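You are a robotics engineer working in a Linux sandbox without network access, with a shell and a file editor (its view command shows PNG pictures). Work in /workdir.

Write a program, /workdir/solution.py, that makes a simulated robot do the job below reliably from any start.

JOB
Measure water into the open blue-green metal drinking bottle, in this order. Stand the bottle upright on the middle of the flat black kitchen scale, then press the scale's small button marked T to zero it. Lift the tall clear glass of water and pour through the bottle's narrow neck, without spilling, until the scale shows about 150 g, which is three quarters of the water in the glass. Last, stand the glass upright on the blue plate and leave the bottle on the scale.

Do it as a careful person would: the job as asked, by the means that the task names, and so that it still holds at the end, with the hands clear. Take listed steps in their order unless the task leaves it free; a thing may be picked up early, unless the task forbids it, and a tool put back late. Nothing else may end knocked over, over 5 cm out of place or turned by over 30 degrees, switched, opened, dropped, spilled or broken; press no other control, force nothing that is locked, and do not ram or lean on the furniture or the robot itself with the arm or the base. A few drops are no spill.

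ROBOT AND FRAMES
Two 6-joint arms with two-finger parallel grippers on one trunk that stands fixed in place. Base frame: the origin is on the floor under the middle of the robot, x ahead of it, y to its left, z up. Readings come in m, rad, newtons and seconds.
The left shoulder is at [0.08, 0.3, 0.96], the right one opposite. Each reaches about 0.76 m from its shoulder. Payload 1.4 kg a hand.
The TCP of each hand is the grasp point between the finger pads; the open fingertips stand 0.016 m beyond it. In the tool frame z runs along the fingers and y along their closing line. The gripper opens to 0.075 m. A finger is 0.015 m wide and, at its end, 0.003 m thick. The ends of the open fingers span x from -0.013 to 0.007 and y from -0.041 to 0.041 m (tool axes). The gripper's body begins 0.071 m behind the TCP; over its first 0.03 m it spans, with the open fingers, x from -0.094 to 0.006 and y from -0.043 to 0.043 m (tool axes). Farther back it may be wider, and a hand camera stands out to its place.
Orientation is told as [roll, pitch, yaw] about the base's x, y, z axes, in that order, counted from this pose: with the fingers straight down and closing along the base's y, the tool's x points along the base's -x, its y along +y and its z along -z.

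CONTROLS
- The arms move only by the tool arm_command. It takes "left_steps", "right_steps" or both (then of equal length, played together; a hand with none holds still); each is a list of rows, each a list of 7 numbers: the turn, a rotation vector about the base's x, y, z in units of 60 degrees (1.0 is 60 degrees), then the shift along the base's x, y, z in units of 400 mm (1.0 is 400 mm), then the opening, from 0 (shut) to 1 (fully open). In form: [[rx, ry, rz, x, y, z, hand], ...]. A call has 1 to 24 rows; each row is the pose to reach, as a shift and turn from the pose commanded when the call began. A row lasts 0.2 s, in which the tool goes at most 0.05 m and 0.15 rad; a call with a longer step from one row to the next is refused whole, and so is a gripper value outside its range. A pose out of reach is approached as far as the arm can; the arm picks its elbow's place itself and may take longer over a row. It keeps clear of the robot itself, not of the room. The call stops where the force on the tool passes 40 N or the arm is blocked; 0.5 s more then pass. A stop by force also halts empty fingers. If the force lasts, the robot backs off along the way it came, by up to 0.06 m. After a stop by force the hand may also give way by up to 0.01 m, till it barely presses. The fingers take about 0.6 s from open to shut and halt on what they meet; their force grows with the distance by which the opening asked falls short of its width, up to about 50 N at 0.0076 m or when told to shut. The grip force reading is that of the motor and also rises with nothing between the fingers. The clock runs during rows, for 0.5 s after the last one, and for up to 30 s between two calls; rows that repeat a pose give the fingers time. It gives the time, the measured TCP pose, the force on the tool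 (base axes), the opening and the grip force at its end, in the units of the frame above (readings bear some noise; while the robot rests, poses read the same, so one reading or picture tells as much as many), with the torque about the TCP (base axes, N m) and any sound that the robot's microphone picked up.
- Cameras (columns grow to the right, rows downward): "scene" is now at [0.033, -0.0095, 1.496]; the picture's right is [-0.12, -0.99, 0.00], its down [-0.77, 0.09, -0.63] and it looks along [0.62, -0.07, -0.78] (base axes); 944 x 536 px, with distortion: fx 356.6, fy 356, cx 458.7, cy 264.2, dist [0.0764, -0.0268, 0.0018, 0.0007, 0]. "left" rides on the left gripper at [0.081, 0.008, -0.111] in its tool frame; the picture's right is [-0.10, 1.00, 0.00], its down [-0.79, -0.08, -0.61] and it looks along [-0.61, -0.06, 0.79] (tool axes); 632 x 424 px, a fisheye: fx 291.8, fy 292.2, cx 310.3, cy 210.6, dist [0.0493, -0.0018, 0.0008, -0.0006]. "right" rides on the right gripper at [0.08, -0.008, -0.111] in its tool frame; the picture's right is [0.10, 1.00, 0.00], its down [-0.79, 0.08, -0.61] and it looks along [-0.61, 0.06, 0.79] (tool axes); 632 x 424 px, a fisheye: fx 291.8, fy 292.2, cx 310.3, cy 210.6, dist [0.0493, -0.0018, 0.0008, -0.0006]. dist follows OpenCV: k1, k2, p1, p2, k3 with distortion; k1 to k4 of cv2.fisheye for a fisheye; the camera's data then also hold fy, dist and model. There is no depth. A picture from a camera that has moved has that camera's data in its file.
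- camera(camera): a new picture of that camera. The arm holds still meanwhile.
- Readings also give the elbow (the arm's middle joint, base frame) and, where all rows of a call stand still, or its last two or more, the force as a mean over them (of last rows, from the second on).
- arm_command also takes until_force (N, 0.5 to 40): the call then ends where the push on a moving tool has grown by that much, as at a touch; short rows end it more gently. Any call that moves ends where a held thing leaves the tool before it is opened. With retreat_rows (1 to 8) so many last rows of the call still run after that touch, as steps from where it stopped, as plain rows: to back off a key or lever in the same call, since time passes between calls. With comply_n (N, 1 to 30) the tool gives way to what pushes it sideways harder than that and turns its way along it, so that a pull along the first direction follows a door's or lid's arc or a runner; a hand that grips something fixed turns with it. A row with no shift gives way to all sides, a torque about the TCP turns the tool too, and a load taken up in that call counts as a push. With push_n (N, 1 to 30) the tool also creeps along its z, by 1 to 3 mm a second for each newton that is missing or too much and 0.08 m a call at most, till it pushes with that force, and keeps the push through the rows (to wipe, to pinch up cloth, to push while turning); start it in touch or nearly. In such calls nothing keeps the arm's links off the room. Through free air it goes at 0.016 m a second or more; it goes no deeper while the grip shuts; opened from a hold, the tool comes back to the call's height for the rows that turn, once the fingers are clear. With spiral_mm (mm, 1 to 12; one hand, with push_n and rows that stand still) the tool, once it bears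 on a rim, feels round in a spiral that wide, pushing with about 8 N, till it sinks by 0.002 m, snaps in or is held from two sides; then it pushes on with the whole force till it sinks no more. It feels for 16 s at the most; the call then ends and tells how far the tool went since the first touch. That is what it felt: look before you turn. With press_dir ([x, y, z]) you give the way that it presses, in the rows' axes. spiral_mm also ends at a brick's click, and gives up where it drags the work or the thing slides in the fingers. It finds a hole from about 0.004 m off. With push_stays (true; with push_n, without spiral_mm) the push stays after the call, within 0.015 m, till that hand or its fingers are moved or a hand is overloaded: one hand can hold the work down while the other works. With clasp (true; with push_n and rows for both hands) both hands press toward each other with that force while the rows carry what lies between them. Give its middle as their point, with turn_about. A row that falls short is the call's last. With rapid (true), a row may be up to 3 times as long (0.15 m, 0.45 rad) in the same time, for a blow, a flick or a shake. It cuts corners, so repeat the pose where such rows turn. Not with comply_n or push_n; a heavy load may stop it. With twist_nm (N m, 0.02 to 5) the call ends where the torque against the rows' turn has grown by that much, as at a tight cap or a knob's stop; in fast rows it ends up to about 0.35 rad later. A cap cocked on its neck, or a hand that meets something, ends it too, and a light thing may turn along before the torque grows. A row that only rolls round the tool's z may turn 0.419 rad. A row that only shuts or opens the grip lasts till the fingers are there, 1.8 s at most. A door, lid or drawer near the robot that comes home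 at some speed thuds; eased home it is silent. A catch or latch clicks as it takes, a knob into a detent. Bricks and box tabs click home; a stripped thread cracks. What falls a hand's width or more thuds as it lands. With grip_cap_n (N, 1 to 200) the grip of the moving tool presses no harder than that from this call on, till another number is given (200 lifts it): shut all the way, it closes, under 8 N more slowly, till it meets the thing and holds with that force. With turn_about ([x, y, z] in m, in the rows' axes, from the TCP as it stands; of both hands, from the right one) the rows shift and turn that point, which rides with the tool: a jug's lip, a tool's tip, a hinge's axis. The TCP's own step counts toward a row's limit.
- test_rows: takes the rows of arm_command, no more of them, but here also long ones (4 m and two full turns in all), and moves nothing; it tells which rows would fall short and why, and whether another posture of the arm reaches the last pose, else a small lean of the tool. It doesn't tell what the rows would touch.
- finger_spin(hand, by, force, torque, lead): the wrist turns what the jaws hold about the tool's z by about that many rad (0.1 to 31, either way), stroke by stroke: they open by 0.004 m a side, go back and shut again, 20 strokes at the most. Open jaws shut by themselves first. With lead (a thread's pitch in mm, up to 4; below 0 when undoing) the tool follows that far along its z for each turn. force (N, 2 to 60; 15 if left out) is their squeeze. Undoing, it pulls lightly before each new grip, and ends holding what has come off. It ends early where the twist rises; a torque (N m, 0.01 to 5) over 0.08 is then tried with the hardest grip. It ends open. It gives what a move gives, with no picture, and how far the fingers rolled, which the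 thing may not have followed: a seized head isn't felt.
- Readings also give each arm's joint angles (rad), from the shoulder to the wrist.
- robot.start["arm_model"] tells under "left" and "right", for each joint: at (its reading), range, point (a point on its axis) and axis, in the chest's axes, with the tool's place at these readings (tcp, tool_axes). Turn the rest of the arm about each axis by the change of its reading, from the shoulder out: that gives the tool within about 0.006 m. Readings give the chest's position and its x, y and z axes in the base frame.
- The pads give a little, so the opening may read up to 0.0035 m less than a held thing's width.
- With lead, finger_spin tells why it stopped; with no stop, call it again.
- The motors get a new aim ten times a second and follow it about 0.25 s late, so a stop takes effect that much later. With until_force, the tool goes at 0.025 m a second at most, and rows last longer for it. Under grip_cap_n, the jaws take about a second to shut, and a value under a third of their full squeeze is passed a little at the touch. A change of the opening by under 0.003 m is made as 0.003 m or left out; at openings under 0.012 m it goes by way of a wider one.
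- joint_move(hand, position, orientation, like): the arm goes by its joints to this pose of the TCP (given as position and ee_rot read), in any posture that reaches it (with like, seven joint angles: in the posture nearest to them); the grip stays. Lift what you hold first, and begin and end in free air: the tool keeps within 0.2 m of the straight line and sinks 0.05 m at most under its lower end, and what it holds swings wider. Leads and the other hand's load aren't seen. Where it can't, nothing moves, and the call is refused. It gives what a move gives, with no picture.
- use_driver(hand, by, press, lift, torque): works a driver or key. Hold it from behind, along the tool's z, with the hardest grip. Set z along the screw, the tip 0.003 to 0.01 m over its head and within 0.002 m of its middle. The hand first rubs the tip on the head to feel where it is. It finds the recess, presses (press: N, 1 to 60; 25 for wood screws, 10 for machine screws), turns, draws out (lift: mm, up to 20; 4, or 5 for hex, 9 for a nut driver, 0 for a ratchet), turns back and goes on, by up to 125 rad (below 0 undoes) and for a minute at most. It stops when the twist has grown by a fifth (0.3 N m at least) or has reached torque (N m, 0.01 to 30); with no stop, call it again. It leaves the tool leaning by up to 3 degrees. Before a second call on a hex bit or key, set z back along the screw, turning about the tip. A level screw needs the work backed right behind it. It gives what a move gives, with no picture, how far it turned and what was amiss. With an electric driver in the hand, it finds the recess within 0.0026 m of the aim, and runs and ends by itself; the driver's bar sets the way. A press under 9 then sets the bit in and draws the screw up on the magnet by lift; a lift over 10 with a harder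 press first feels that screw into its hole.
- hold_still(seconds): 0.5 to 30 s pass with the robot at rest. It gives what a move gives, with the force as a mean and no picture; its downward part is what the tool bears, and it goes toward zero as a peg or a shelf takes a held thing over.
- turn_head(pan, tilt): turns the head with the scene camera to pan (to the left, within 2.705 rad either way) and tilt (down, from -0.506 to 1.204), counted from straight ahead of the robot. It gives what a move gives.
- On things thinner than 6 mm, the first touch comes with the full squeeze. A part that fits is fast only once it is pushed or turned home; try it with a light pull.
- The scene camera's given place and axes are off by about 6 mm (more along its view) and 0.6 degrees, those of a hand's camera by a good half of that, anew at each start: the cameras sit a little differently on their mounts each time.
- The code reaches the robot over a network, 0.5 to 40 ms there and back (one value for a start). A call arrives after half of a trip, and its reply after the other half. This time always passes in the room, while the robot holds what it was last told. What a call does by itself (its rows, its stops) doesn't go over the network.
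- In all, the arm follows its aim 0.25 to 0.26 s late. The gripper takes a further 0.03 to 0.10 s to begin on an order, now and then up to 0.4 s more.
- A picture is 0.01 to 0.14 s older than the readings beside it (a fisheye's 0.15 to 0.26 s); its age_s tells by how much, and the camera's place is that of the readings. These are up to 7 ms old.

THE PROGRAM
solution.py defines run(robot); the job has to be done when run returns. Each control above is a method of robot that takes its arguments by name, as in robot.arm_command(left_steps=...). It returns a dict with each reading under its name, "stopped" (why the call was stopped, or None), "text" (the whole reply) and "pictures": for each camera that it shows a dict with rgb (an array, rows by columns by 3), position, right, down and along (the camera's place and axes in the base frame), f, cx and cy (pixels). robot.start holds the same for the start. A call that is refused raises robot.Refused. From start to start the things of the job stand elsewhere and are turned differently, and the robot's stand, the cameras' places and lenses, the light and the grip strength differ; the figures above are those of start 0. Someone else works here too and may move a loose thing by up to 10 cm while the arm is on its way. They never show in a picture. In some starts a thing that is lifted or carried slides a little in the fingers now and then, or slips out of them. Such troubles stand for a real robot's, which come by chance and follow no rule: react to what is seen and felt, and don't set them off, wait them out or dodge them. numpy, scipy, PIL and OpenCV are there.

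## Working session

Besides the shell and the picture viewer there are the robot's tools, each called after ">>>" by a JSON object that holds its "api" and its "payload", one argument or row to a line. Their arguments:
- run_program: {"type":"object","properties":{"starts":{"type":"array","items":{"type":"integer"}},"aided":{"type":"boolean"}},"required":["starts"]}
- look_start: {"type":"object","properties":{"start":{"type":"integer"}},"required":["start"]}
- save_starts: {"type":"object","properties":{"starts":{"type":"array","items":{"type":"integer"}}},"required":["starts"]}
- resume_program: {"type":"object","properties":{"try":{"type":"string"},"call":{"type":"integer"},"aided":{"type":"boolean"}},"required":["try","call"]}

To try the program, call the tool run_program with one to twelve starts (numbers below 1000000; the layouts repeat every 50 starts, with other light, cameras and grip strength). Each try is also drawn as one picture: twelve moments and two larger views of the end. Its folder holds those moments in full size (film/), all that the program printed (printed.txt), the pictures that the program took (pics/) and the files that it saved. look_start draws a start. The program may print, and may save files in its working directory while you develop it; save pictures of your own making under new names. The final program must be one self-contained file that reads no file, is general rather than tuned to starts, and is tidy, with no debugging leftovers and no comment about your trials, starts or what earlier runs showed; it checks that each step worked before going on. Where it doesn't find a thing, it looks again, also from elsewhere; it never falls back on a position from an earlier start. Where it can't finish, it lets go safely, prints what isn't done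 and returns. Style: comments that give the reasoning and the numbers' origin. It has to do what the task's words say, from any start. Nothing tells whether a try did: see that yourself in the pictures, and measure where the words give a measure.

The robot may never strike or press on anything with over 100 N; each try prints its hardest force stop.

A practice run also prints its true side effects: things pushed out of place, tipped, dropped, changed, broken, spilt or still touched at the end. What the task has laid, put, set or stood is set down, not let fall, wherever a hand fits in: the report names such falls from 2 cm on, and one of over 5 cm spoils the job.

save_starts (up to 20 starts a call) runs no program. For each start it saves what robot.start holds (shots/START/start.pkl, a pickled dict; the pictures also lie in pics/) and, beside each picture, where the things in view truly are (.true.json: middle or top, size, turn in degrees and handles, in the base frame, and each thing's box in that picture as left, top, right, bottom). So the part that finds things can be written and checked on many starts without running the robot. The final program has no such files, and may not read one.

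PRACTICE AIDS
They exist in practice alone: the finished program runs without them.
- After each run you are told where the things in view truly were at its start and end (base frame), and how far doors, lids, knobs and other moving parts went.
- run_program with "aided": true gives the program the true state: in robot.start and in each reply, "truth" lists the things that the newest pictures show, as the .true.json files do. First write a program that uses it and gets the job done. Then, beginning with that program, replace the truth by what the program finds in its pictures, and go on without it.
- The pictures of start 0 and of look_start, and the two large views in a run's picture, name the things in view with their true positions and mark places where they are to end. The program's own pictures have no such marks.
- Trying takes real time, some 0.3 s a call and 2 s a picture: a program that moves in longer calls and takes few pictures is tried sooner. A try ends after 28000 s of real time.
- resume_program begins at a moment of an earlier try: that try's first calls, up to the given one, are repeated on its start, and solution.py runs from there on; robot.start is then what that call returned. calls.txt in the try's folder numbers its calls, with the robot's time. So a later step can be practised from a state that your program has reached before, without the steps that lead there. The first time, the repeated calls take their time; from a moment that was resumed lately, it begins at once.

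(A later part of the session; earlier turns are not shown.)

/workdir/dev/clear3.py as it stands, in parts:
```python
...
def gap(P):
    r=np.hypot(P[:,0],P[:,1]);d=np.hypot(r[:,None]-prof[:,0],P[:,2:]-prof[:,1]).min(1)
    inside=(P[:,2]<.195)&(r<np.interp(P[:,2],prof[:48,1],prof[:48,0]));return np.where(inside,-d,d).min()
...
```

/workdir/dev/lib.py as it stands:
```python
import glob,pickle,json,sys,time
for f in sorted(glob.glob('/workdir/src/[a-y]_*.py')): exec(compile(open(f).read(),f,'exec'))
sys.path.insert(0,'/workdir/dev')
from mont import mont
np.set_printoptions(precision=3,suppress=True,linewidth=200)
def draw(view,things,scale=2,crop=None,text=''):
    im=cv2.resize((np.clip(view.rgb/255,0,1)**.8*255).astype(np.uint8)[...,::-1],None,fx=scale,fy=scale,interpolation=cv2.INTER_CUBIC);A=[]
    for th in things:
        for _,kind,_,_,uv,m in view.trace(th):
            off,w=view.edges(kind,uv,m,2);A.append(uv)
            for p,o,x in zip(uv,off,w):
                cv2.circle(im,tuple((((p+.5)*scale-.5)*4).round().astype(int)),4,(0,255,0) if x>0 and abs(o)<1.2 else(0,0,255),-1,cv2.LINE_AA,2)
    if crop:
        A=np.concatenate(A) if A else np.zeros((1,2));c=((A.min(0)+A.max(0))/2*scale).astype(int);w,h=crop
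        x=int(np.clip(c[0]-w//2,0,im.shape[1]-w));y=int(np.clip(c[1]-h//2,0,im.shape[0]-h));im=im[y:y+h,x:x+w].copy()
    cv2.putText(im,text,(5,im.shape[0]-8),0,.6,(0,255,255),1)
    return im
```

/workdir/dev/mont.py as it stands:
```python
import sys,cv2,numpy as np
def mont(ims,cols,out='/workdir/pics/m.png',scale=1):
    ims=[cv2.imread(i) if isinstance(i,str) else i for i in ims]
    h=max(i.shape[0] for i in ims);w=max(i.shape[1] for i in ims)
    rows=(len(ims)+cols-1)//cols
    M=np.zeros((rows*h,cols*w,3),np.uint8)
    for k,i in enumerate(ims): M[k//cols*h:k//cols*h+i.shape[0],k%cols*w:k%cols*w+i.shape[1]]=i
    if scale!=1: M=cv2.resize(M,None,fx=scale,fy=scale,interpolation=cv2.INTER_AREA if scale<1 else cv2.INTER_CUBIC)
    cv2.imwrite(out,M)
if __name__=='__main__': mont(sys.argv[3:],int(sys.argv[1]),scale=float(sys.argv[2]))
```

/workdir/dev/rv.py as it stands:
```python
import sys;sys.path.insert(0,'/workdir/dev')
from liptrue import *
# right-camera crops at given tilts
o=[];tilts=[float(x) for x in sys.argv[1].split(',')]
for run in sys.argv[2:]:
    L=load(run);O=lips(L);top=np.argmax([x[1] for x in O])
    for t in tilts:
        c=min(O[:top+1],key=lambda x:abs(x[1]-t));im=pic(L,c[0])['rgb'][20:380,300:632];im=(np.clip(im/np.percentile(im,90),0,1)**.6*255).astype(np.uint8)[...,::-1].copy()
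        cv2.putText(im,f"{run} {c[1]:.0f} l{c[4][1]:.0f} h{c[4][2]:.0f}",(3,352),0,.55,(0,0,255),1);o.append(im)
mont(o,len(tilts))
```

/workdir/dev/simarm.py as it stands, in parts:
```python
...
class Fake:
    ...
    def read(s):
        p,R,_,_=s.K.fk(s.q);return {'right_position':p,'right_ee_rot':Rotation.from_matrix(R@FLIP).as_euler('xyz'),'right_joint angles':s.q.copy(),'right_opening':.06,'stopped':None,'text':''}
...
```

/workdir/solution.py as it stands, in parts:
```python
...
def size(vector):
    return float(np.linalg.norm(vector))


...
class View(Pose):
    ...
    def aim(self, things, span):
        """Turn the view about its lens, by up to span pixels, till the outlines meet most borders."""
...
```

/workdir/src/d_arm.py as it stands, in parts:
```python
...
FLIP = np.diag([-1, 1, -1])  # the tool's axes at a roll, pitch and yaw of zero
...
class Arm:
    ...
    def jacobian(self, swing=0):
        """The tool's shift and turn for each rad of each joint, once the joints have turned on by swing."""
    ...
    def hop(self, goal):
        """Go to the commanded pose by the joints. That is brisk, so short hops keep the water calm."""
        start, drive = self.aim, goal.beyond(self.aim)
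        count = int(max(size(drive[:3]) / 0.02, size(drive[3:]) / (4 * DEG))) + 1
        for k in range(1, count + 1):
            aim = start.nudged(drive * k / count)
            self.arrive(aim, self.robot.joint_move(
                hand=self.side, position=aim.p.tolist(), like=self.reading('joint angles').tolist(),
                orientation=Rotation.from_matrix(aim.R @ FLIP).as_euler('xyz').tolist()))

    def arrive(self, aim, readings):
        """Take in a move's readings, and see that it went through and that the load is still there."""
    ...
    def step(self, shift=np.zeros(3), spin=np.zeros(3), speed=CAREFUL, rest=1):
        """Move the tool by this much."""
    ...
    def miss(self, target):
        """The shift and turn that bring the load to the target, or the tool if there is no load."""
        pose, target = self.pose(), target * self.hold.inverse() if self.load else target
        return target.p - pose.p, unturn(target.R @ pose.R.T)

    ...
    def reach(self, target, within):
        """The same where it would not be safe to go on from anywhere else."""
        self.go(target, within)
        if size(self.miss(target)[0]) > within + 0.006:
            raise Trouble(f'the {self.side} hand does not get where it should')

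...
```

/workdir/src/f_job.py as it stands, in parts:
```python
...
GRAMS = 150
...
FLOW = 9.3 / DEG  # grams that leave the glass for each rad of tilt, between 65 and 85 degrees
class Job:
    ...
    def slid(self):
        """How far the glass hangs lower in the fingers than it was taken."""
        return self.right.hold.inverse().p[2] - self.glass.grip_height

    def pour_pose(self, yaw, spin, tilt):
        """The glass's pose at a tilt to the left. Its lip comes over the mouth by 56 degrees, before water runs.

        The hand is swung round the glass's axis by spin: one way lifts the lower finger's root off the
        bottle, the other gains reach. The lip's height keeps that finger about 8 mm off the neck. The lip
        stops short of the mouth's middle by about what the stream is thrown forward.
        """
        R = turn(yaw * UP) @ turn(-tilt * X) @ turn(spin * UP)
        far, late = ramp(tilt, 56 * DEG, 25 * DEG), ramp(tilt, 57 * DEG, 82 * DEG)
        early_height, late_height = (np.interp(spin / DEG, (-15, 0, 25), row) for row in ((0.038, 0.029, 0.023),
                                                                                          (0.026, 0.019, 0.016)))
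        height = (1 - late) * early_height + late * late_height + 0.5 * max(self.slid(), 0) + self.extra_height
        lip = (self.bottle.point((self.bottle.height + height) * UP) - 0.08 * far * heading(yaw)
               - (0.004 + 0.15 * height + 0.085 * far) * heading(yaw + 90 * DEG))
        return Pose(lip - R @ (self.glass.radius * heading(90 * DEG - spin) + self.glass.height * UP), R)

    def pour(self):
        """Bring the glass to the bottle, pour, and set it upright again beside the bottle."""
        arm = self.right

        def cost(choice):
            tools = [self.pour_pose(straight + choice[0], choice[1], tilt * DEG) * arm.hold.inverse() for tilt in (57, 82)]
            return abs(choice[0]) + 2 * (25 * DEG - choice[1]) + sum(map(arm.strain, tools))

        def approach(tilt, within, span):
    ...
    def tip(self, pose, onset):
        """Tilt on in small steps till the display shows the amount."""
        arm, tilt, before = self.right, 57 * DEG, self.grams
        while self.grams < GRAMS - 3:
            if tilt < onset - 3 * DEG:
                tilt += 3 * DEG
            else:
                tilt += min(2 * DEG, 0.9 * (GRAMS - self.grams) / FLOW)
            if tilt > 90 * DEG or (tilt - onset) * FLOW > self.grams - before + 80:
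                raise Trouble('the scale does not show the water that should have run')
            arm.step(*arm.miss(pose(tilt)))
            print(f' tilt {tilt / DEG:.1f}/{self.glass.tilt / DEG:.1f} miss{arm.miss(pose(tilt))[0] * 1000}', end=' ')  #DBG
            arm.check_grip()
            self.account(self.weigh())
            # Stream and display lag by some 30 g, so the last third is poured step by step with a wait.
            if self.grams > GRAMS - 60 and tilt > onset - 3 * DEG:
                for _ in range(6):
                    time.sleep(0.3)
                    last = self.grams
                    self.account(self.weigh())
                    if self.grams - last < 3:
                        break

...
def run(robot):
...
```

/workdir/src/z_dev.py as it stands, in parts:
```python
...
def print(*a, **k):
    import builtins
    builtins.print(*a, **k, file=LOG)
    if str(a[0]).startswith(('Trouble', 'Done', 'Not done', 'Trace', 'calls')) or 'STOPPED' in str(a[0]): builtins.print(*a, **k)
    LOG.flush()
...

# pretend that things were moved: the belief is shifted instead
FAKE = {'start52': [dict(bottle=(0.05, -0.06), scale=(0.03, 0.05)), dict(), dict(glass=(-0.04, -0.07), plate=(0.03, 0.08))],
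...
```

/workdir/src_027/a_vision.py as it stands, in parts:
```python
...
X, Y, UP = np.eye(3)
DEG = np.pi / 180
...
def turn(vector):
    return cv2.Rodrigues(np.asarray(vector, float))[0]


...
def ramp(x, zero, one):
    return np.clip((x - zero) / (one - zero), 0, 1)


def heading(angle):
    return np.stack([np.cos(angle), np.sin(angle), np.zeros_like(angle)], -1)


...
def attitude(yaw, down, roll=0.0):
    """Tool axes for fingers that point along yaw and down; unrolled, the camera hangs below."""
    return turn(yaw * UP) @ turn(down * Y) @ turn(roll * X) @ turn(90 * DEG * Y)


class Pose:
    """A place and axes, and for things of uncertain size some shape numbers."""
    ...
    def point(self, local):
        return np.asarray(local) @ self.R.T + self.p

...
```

View /workdir/pics/m.png

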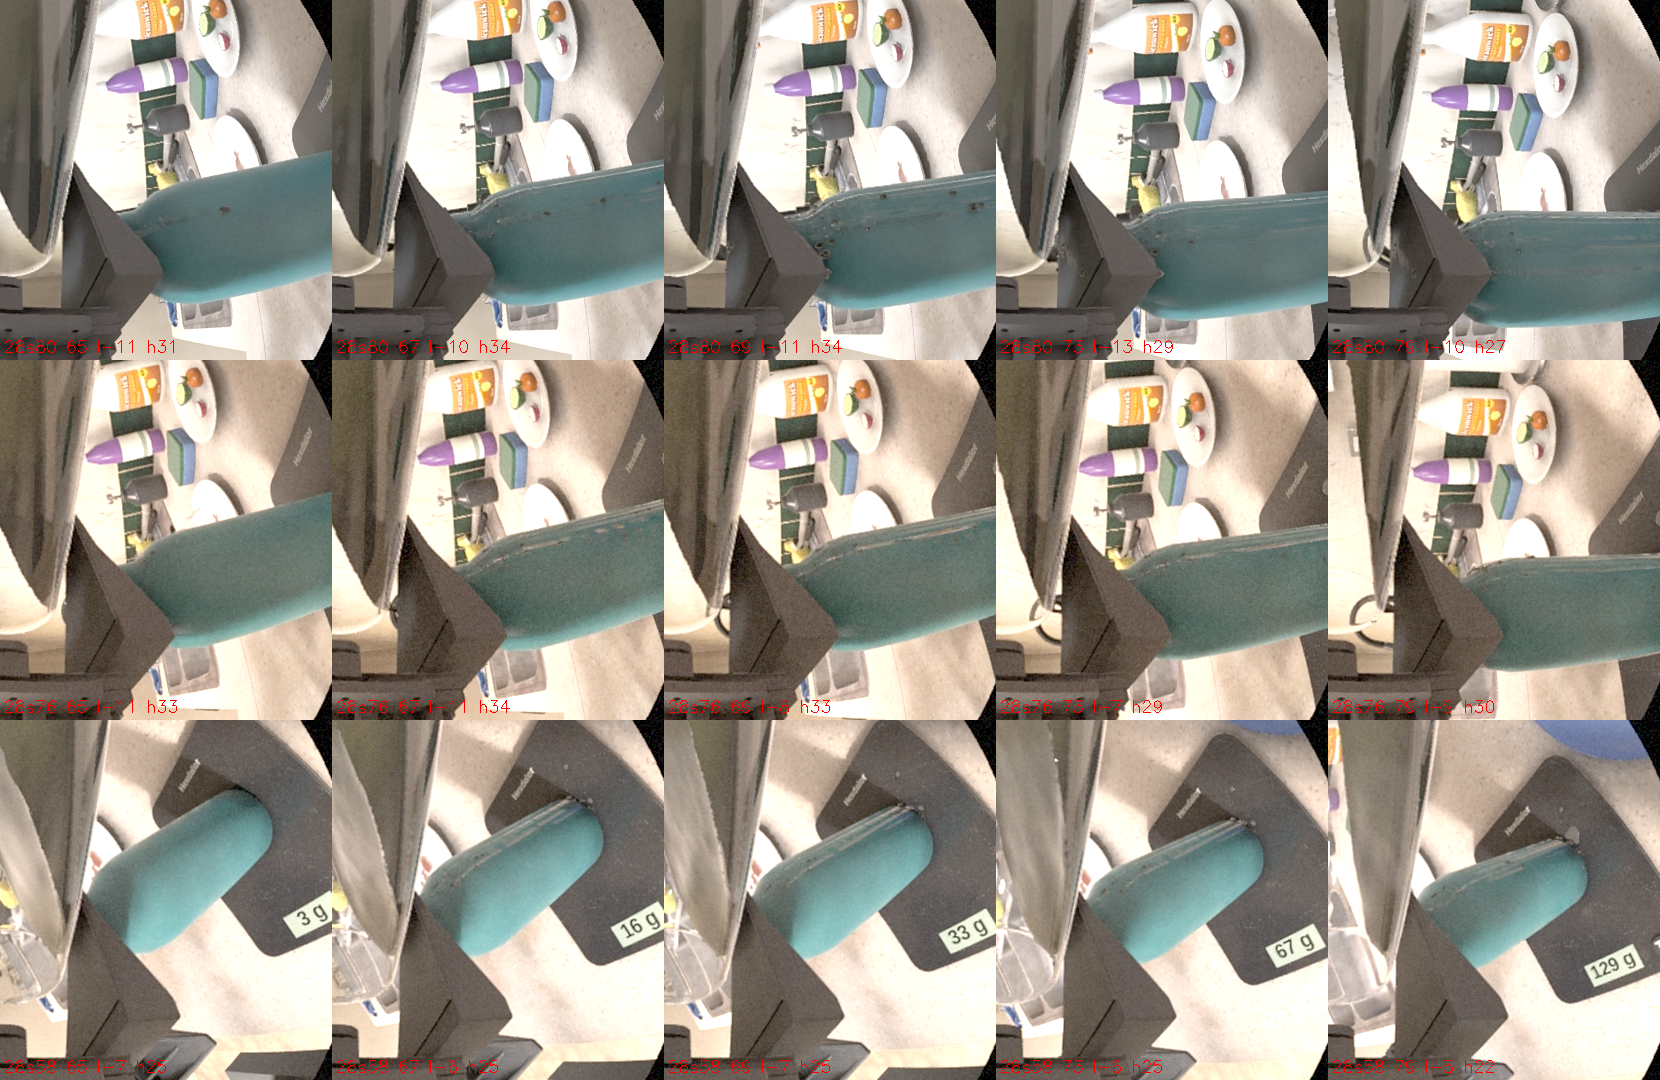

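```bash
cd /workdir && python3 dev/rv.py 67,69,73,77,81 26s16 27s31 28s52
```

```text
(no output)
```

View /workdir/pics/m.png

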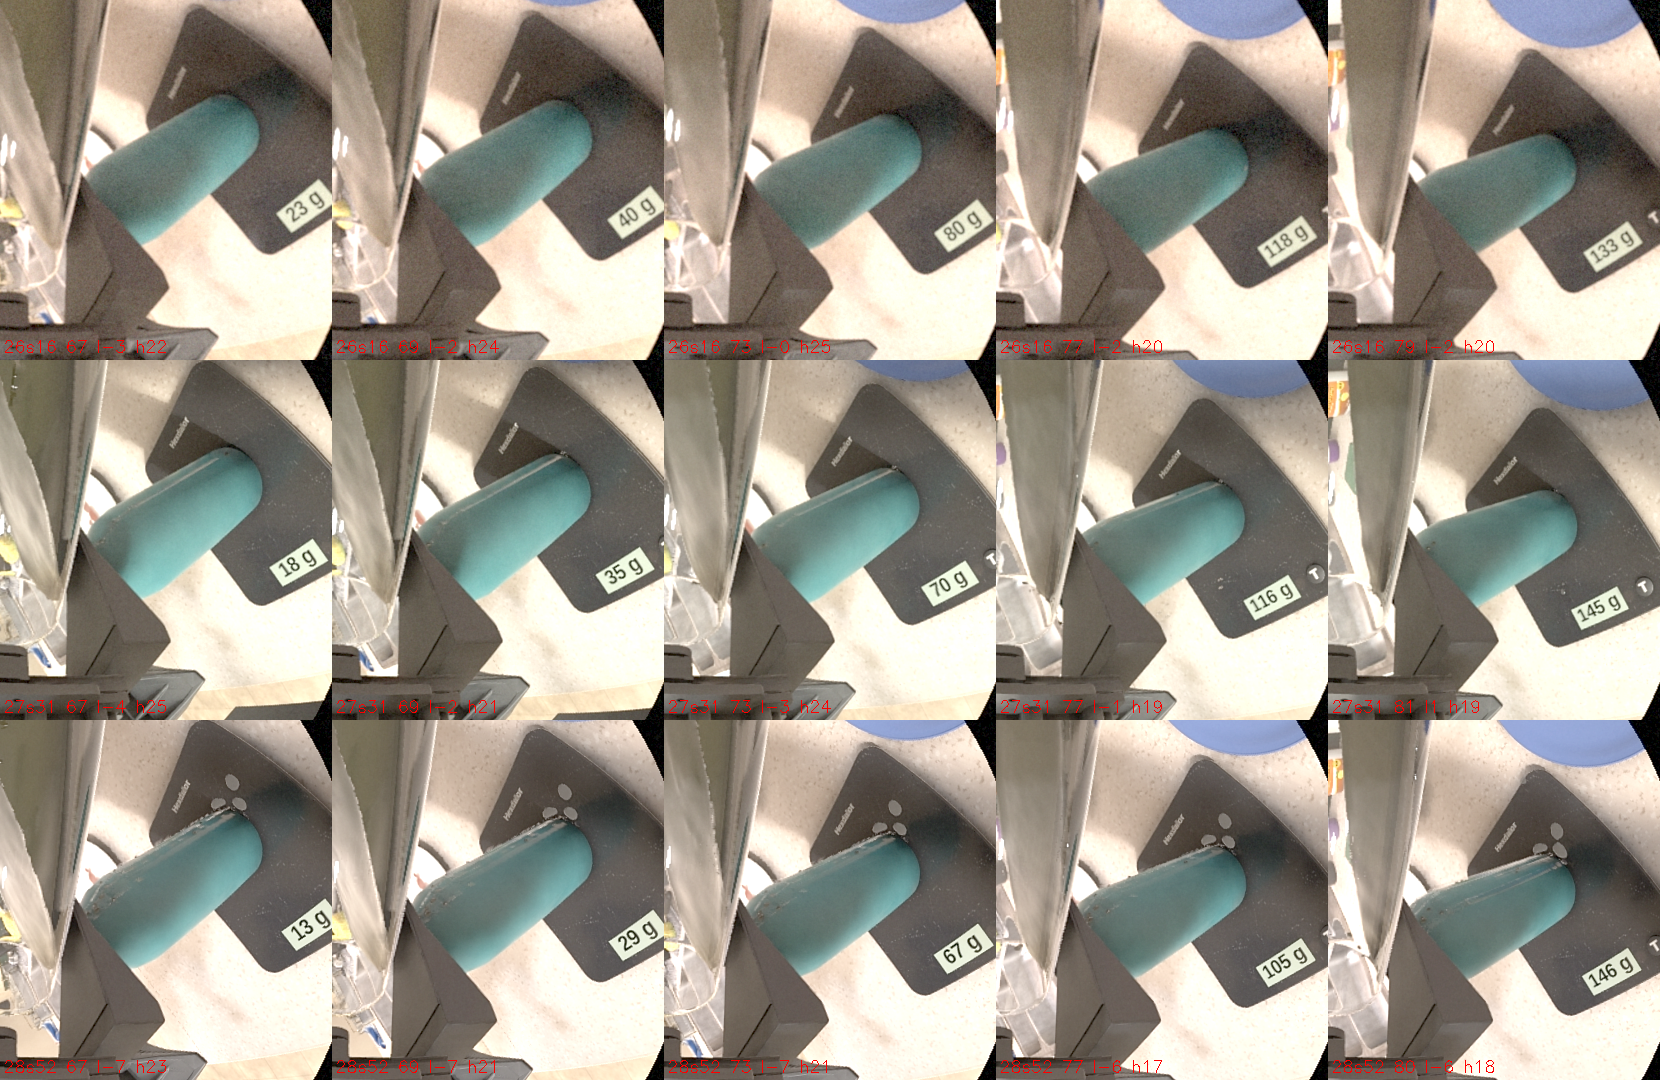

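```bash
cd /workdir && cat dev/clear3.py; sed -n 1,60p dev/clear2.py 2>/dev/null
```

```text
import sys;sys.path.insert(0,'/workdir/dev')
from lib import *
V=np.array([(-0.0405,0,-0.035),(-0.0405,.004,-0.035),(-0.0109,0,0.0094),(-0.0109,.003,0.0094),(0,0,.017),(.0066,.0021,.0111),(.0073,.0059,-.014),(.0079,.016,-.0393),(.008,.026,-.055),(-.065,0,-.071),(-.065,.008,-.071),(.008,.012,-.071)])
rng=np.random.default_rng(0);w=rng.dirichlet(np.ones(len(V))*.08,6000);F=w@V
body=np.array([(x,.012,z) for x in np.linspace(-.094,.006,10) for z in(-.071,-.085,-.1)]);F=np.r_[F,body]
prof=np.array([(0.0336,0.149),(0.031,0.1633),(0.0269,0.1715),(0.0228,0.1776),(0.0223,.195),(0,.195)]);prof=np.concatenate([np.linspace(a,b,12) for a,b in zip(prof,prof[1:])])
def pose(spin,tilt,height,yaw=0):
    R=turn(yaw*UP)@turn(-tilt*X)@turn(spin*UP);lip=(.195+height)*UP-.3*height*heading(yaw+90*DEG)
    return Pose(lip-R@(.031*heading(90*DEG-spin)+.15*UP),R)
def gap(P):
    r=np.hypot(P[:,0],P[:,1]);d=np.hypot(r[:,None]-prof[:,0],P[:,2:]-prof[:,1]).min(1)
    inside=(P[:,2]<.195)&(r<np.interp(P[:,2],prof[:48,1],prof[:48,0]));return np.where(inside,-d,d).min()
class Rb: pass
r=Rb();r.start=pickle.load(open('shots/30/start.pkl','rb'));A=Arm(r,'right')
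B=np.array([.06,-.3,.928])+.710*unit(np.array([.638,.35,0]));st=A.toward(B)
G0=np.array([.031*heading(a)+z*UP for a in np.arange(0,6.3,.1) for z in np.arange(.08,.151,.005)])
for grip,pitch,deep in((.106,8,0),(.106,8,.007),(.1,12,.007),(.112,4,.007)):
  print('grip',grip,pitch,deep)
  H=Pose(grip*UP-deep*X,attitude(0,pitch*DEG))
  for spin in(-35,-25,-15,-5,0,10,25):
    o=[]
    for tilt in(57,63,70,82):
        for h in np.arange(.01,.08,.001):
            g=pose(spin*DEG,tilt*DEG,h);tool=g*H
            P=np.concatenate([tool.point((F+[0,.031,0])*[1,s,1]) for s in(1,-1)]);P=P[P[:,2]<.22]
            if gap(np.r_[P,g.point(G0)])>.008: break
        sp=min((A.posture(Pose(B)*pose(spin*DEG,tilt*DEG,h,st+sw*DEG)*H)[1],sw) for sw in range(-20,31,5))
        o.append(f'h{h*1000:.0f} span {sp[0]*1000:.0f} sw{sp[1]}'.ljust(20))
    print(str(spin).rjust(4),*o)
import sys;sys.path.insert(0,'/workdir/dev')
from lib import *
# lower finger as the hull of these (x, y beyond pad, z)
V=np.array([(-0.0405,0,-0.035),(-0.0405,.004,-0.035),(-0.0109,0,0.0094),(-0.0109,.003,0.0094),(0,0,.017),(.0066,.0021,.0111),(.0073,.0059,-.014),(.0079,.016,-.0393),(.008,.026,-.055),(-.065,0,-.071),(-.065,.008,-.071),(.008,.012,-.071)])
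rng=np.random.default_rng(0);w=rng.dirichlet(np.ones(len(V))*.08,30000);F=w@V
body=np.array([(x,.012,z) for x in np.linspace(-.094,.006,10) for z in(-.071,-.085,-.1)]);F=np.r_[F,body]
prof=np.array([(0.0336,0.149),(0.031,0.1633),(0.0269,0.1715),(0.0228,0.1776),(0.0223,.195),(0,.195)]);prof=np.concatenate([np.linspace(a,b,12) for a,b in zip(prof,prof[1:])])
def pose(spin,tilt,height,short=.004):
    R=turn(-tilt*X)@turn(spin*UP);lip=(.195+height)*UP-short*Y
    return Pose(lip-R@(.031*heading(90*DEG-spin)+.15*UP),R)
def gap(P):
    r=np.hypot(P[:,0],P[:,1]);d=np.hypot(r[:,None]-prof[:,0],P[:,2:]-prof[:,1]).min(1)
    inside=(P[:,2]<.195)&(r<np.interp(P[:,2],prof[:48,1],prof[:48,0]));return np.where(inside,-d,d).min()
for grip in(.106,.112):
  print('grip',grip)
  for spin in(-20,-15,-10,0,10,25):
    o=[]
    for tilt in(57,63,70,82):
        for h in np.arange(.005,.05,.001):
            g=pose(spin*DEG,tilt*DEG,h);tool=g*Pose(grip*UP,attitude(0,8*DEG))
            P=np.concatenate([tool.point((F+[0,.031,0])*[1,s,1]) for s in(1,-1)]);P=P[P[:,2]<.23]
            G=g.point(np.array([.031*heading(a)+z*UP for a in np.arange(0,6.3,.1) for z in np.arange(.08,.151,.005)]))
            if gap(np.r_[P,G])>.008: break
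        o.append(round(h*1000))
    print(spin,o)
```

```bash
cd /workdir && cat > dev/clear4.py <<'E'
import sys;sys.path.insert(0,'/workdir/dev')
from lib import *
exec(open('dev/clear3.py').read().split('class Rb')[0].split('from lib import *')[1])
def pose(spin,tilt,height,short):
    R=turn(-tilt*X)@turn(spin*UP);lip=(.195+height)*UP-short*Y
    return Pose(lip-R@(.031*heading(90*DEG-spin)+.15*UP),R)
G0=np.array([.031*heading(a)+z*UP for a in np.arange(0,6.3,.1) for z in np.arange(.08,.151,.005)])
def clearance(spin,tilt,h,short,deep):
    g=pose(spin*DEG,tilt*DEG,h,short);tool=g*Pose(.106*UP-deep*X,attitude(0,8*DEG))
    P=np.concatenate([tool.point((F+[0,.031,0])*[1,s,1]) for s in(1,-1)]);P=P[P[:,2]<.225]
    return gap(np.r_[P,g.point(G0)])
for spin,deep,e,l in((-15,.005,.038,.026),(-5,.003,.032,.0213),(0,0,.029,.019),(10,0,.0266,.0178),(25,0,.023,.016)):
    o=[]
    for tilt,new in((57,.002),(60,.002),(63,.002),(65,.002),(67,.002),(71,.0045),(75,.007),(82,.0095)):
        h=e+(l-e)*ramp(tilt,57,82)
        o.append(f"{tilt}:h{h*1000:.0f} {clearance(spin,tilt,h,.004+.15*h,deep)*1000:.1f}>{clearance(spin,tilt,h,new,deep)*1000:.1f}")
    print(spin,' | '.join(o))
E
python3 dev/clear4.py
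```

```text
-15 57:h38 10.2>4.9 | 60:h37 10.7>6.1 | 63:h35 11.3>7.0 | 65:h34 11.8>7.2 | 67:h33 12.0>7.5 | 71:h31 12.4>9.9 | 75:h29 11.5>11.2 | 82:h26 10.0>10.5
-5 57:h32 11.9>7.5 | 60:h31 12.3>8.3 | 63:h29 12.7>9.0 | 65:h29 13.1>9.2 | 67:h28 13.4>9.5 | 71:h26 13.1>11.7 | 75:h24 12.9>12.6 | 82:h21 12.6>13.4
0 57:h29 10.8>6.1 | 60:h28 11.2>7.1 | 63:h27 11.7>8.0 | 65:h26 12.0>8.6 | 67:h25 12.3>9.0 | 71:h23 12.2>10.9 | 75:h22 12.1>11.9 | 82:h19 12.0>13.2
10 57:h27 11.1>7.2 | 60:h26 11.7>8.1 | 63:h24 12.3>8.9 | 65:h24 12.8>9.3 | 67:h23 13.1>9.7 | 71:h22 13.4>12.0 | 75:h20 13.7>13.7 | 82:h18 13.9>15.2
25 57:h23 11.2>6.3 | 60:h22 11.8>7.5 | 63:h21 12.3>8.5 | 65:h21 12.7>9.2 | 67:h20 12.8>9.8 | 71:h19 13.1>12.4 | 75:h18 13.3>13.4 | 82:h16 13.8>14.1
```

```bash
cd /workdir && cp -r src src_028 && python3 - <<'E'
s=open('src/f_job.py').read()
old=s[s.index("    def pour_pose(self, yaw, spin, tilt):"):s.index("    def pour(self):")]
new='''    def pour_pose(self, yaw, spin, tilt, run=0):
        """The glass's pose at a tilt to the left. Its lip comes over the mouth by 56 degrees, before water runs.

        The hand is swung round the glass's axis by spin: one way lifts the lower finger's root off the
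        bottle, the other gains reach. The lip's height keeps that finger about 8 mm off the neck.
        The first trickle clings to the glass and drips behind the lip, while the full stream is thrown
        up to 2 cm forward. So the lip starts over the mouth's middle and draws back as the grams run.
        """
        R = turn(yaw * UP) @ turn(-tilt * X) @ turn(spin * UP)
        far, late = ramp(tilt, 56 * DEG, 25 * DEG), ramp(tilt, 57 * DEG, 82 * DEG)
        early_height, late_height = (np.interp(spin / DEG, (-15, 0, 25), row) for row in ((0.040, 0.031, 0.024),
                                                                                          (0.026, 0.019, 0.016)))
        height = (1 - late) * early_height + late * late_height + 0.5 * max(self.slid(), 0) + self.extra_height
        short = 0.002 + 0.005 * ramp(tilt, 62 * DEG, 57 * DEG) + 0.0075 * ramp(run, 0, 100) + 0.085 * far
        lip = (self.bottle.point((self.bottle.height + height) * UP)
               - 0.08 * far * heading(yaw) - short * heading(yaw + 90 * DEG))
        return Pose(lip - R @ (self.glass.radius * heading(90 * DEG - spin) + self.glass.height * UP), R)

'''
s=s.replace(old,new)
s=s.replace("tilt += min(2 * DEG, 0.9 * (GRAMS - self.grams) / FLOW)","tilt += min((2 if tilt < 72 * DEG else LATE) * DEG, 0.9 * (GRAMS - self.grams) / FLOW)")
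s=s.replace("arm.step(*arm.miss(pose(tilt)))\n            print(f' tilt {tilt / DEG:.1f}/{self.glass.tilt / DEG:.1f} miss{arm.miss(pose(tilt))[0] * 1000}'","arm.step(*arm.miss(pose(tilt, self.grams - before)))\n            print(f' tilt {tilt / DEG:.1f}/{self.glass.tilt / DEG:.1f} miss{arm.miss(pose(tilt, self.grams - before))[0] * 1000}'")
open('src/f_job.py','w').write(s)
s=open('src/d_arm.py').read()
s=s.replace('''        count = int(max(size(drive[:3]) / 0.02, size(drive[3:]) / (4 * DEG))) + 1
''','''        elbow = (np.linalg.pinv(self.jacobian(), 0.003) @ drive)[3]  # nearly straight, it swings far for a small shift
        count = int(max(size(drive[:3]) / 0.02, size(drive[3:]) / (4 * DEG), abs(elbow) / 0.08)) + 1
''')
s=s.replace('''                orientation=Rotation.from_matrix(aim.R @ FLIP).as_euler('xyz').tolist()))
''','''                orientation=Rotation.from_matrix(aim.R @ FLIP).as_euler('xyz').tolist()))
        self.arrive(self.aim, self.robot.hold_still(seconds=0.5))  # the last hop's readings may be taken in mid-swing
''')
open('src/d_arm.py','w').write(s)
s=open('src/z_dev.py').read()
s=s[:s.index("# pretend that things were moved")]
s+="LATE = 1.2 if int('0' + os.getcwd().split('_start')[-1] if '_start' in os.getcwd() else 0) in (180, 107, 137, 121, 101, 103) else 2\n"
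open('src/z_dev.py','w').write(s)
E
sed -n '/def hop/,/def step/p' src/d_arm.py; python3 build.py; python3 -c "import ast;ast.parse(open('solution.py').read())"; tail -2 solution.py; cat build.py
```

```text
    def hop(self, goal):
        """Go to the commanded pose by the joints. That is brisk, so short hops keep the water calm."""
        start, drive = self.aim, goal.beyond(self.aim)
        elbow = (np.linalg.pinv(self.jacobian(), 0.003) @ drive)[3]  # nearly straight, it swings far for a small shift
        count = int(max(size(drive[:3]) / 0.02, size(drive[3:]) / (4 * DEG), abs(elbow) / 0.08)) + 1
        for k in range(1, count + 1):
            aim = start.nudged(drive * k / count)
            self.arrive(aim, self.robot.joint_move(
                hand=self.side, position=aim.p.tolist(), like=self.reading('joint angles').tolist(),
                orientation=Rotation.from_matrix(aim.R @ FLIP).as_euler('xyz').tolist()))
        self.arrive(self.aim, self.robot.hold_still(seconds=0.5))  # the last hop's readings may be taken in mid-swing

    def arrive(self, aim, readings):
        """Take in a move's readings, and see that it went through and that the load is still there."""
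        self.readings, self.parked = readings, False
        reset = readings['stopped'] or 'out of reach' in readings['text']  # the robot chose its own aim
        self.aim = aim if self.load and not reset else None
        if self.load and self.reading('opening') < self.width - 0.004:
            name, self.load, self.aim, self.borne = self.load.name, None, None, 0
            raise Trouble(f'the {name} slipped out of the fingers')
        if self.load:
            self.load.become(self.pose() * self.hold)
        if readings['stopped']:
            raise Trouble(readings['stopped'])

    def step(self, shift=np.zeros(3), spin=np.zeros(3), speed=CAREFUL, rest=1):
1288 lines
LATE = 1.2 if int('0' + os.getcwd().split('_start')[-1] if '_start' in os.getcwd() else 0) in (180, 107, 137, 121, 101, 103) else 2
REPLAY = None
import glob,sys
src=''.join(open(f).read() for f in sorted(glob.glob('/workdir/src/[a-y]_*.py')))
if sys.argv[1:]==['final']:
    src=''.join(l for l in src.splitlines(True) if '#DBG' not in l)
else:
    src+=''.join(open(f).read() for f in sorted(glob.glob('/workdir/src/z*.py')))+f"REPLAY = {(sys.argv[1],int(sys.argv[2])) if sys.argv[1:] else None}\n"
open('/workdir/solution.py','w').write(src);compile(src,'s','exec');print(len(src.splitlines()),'lines')
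```

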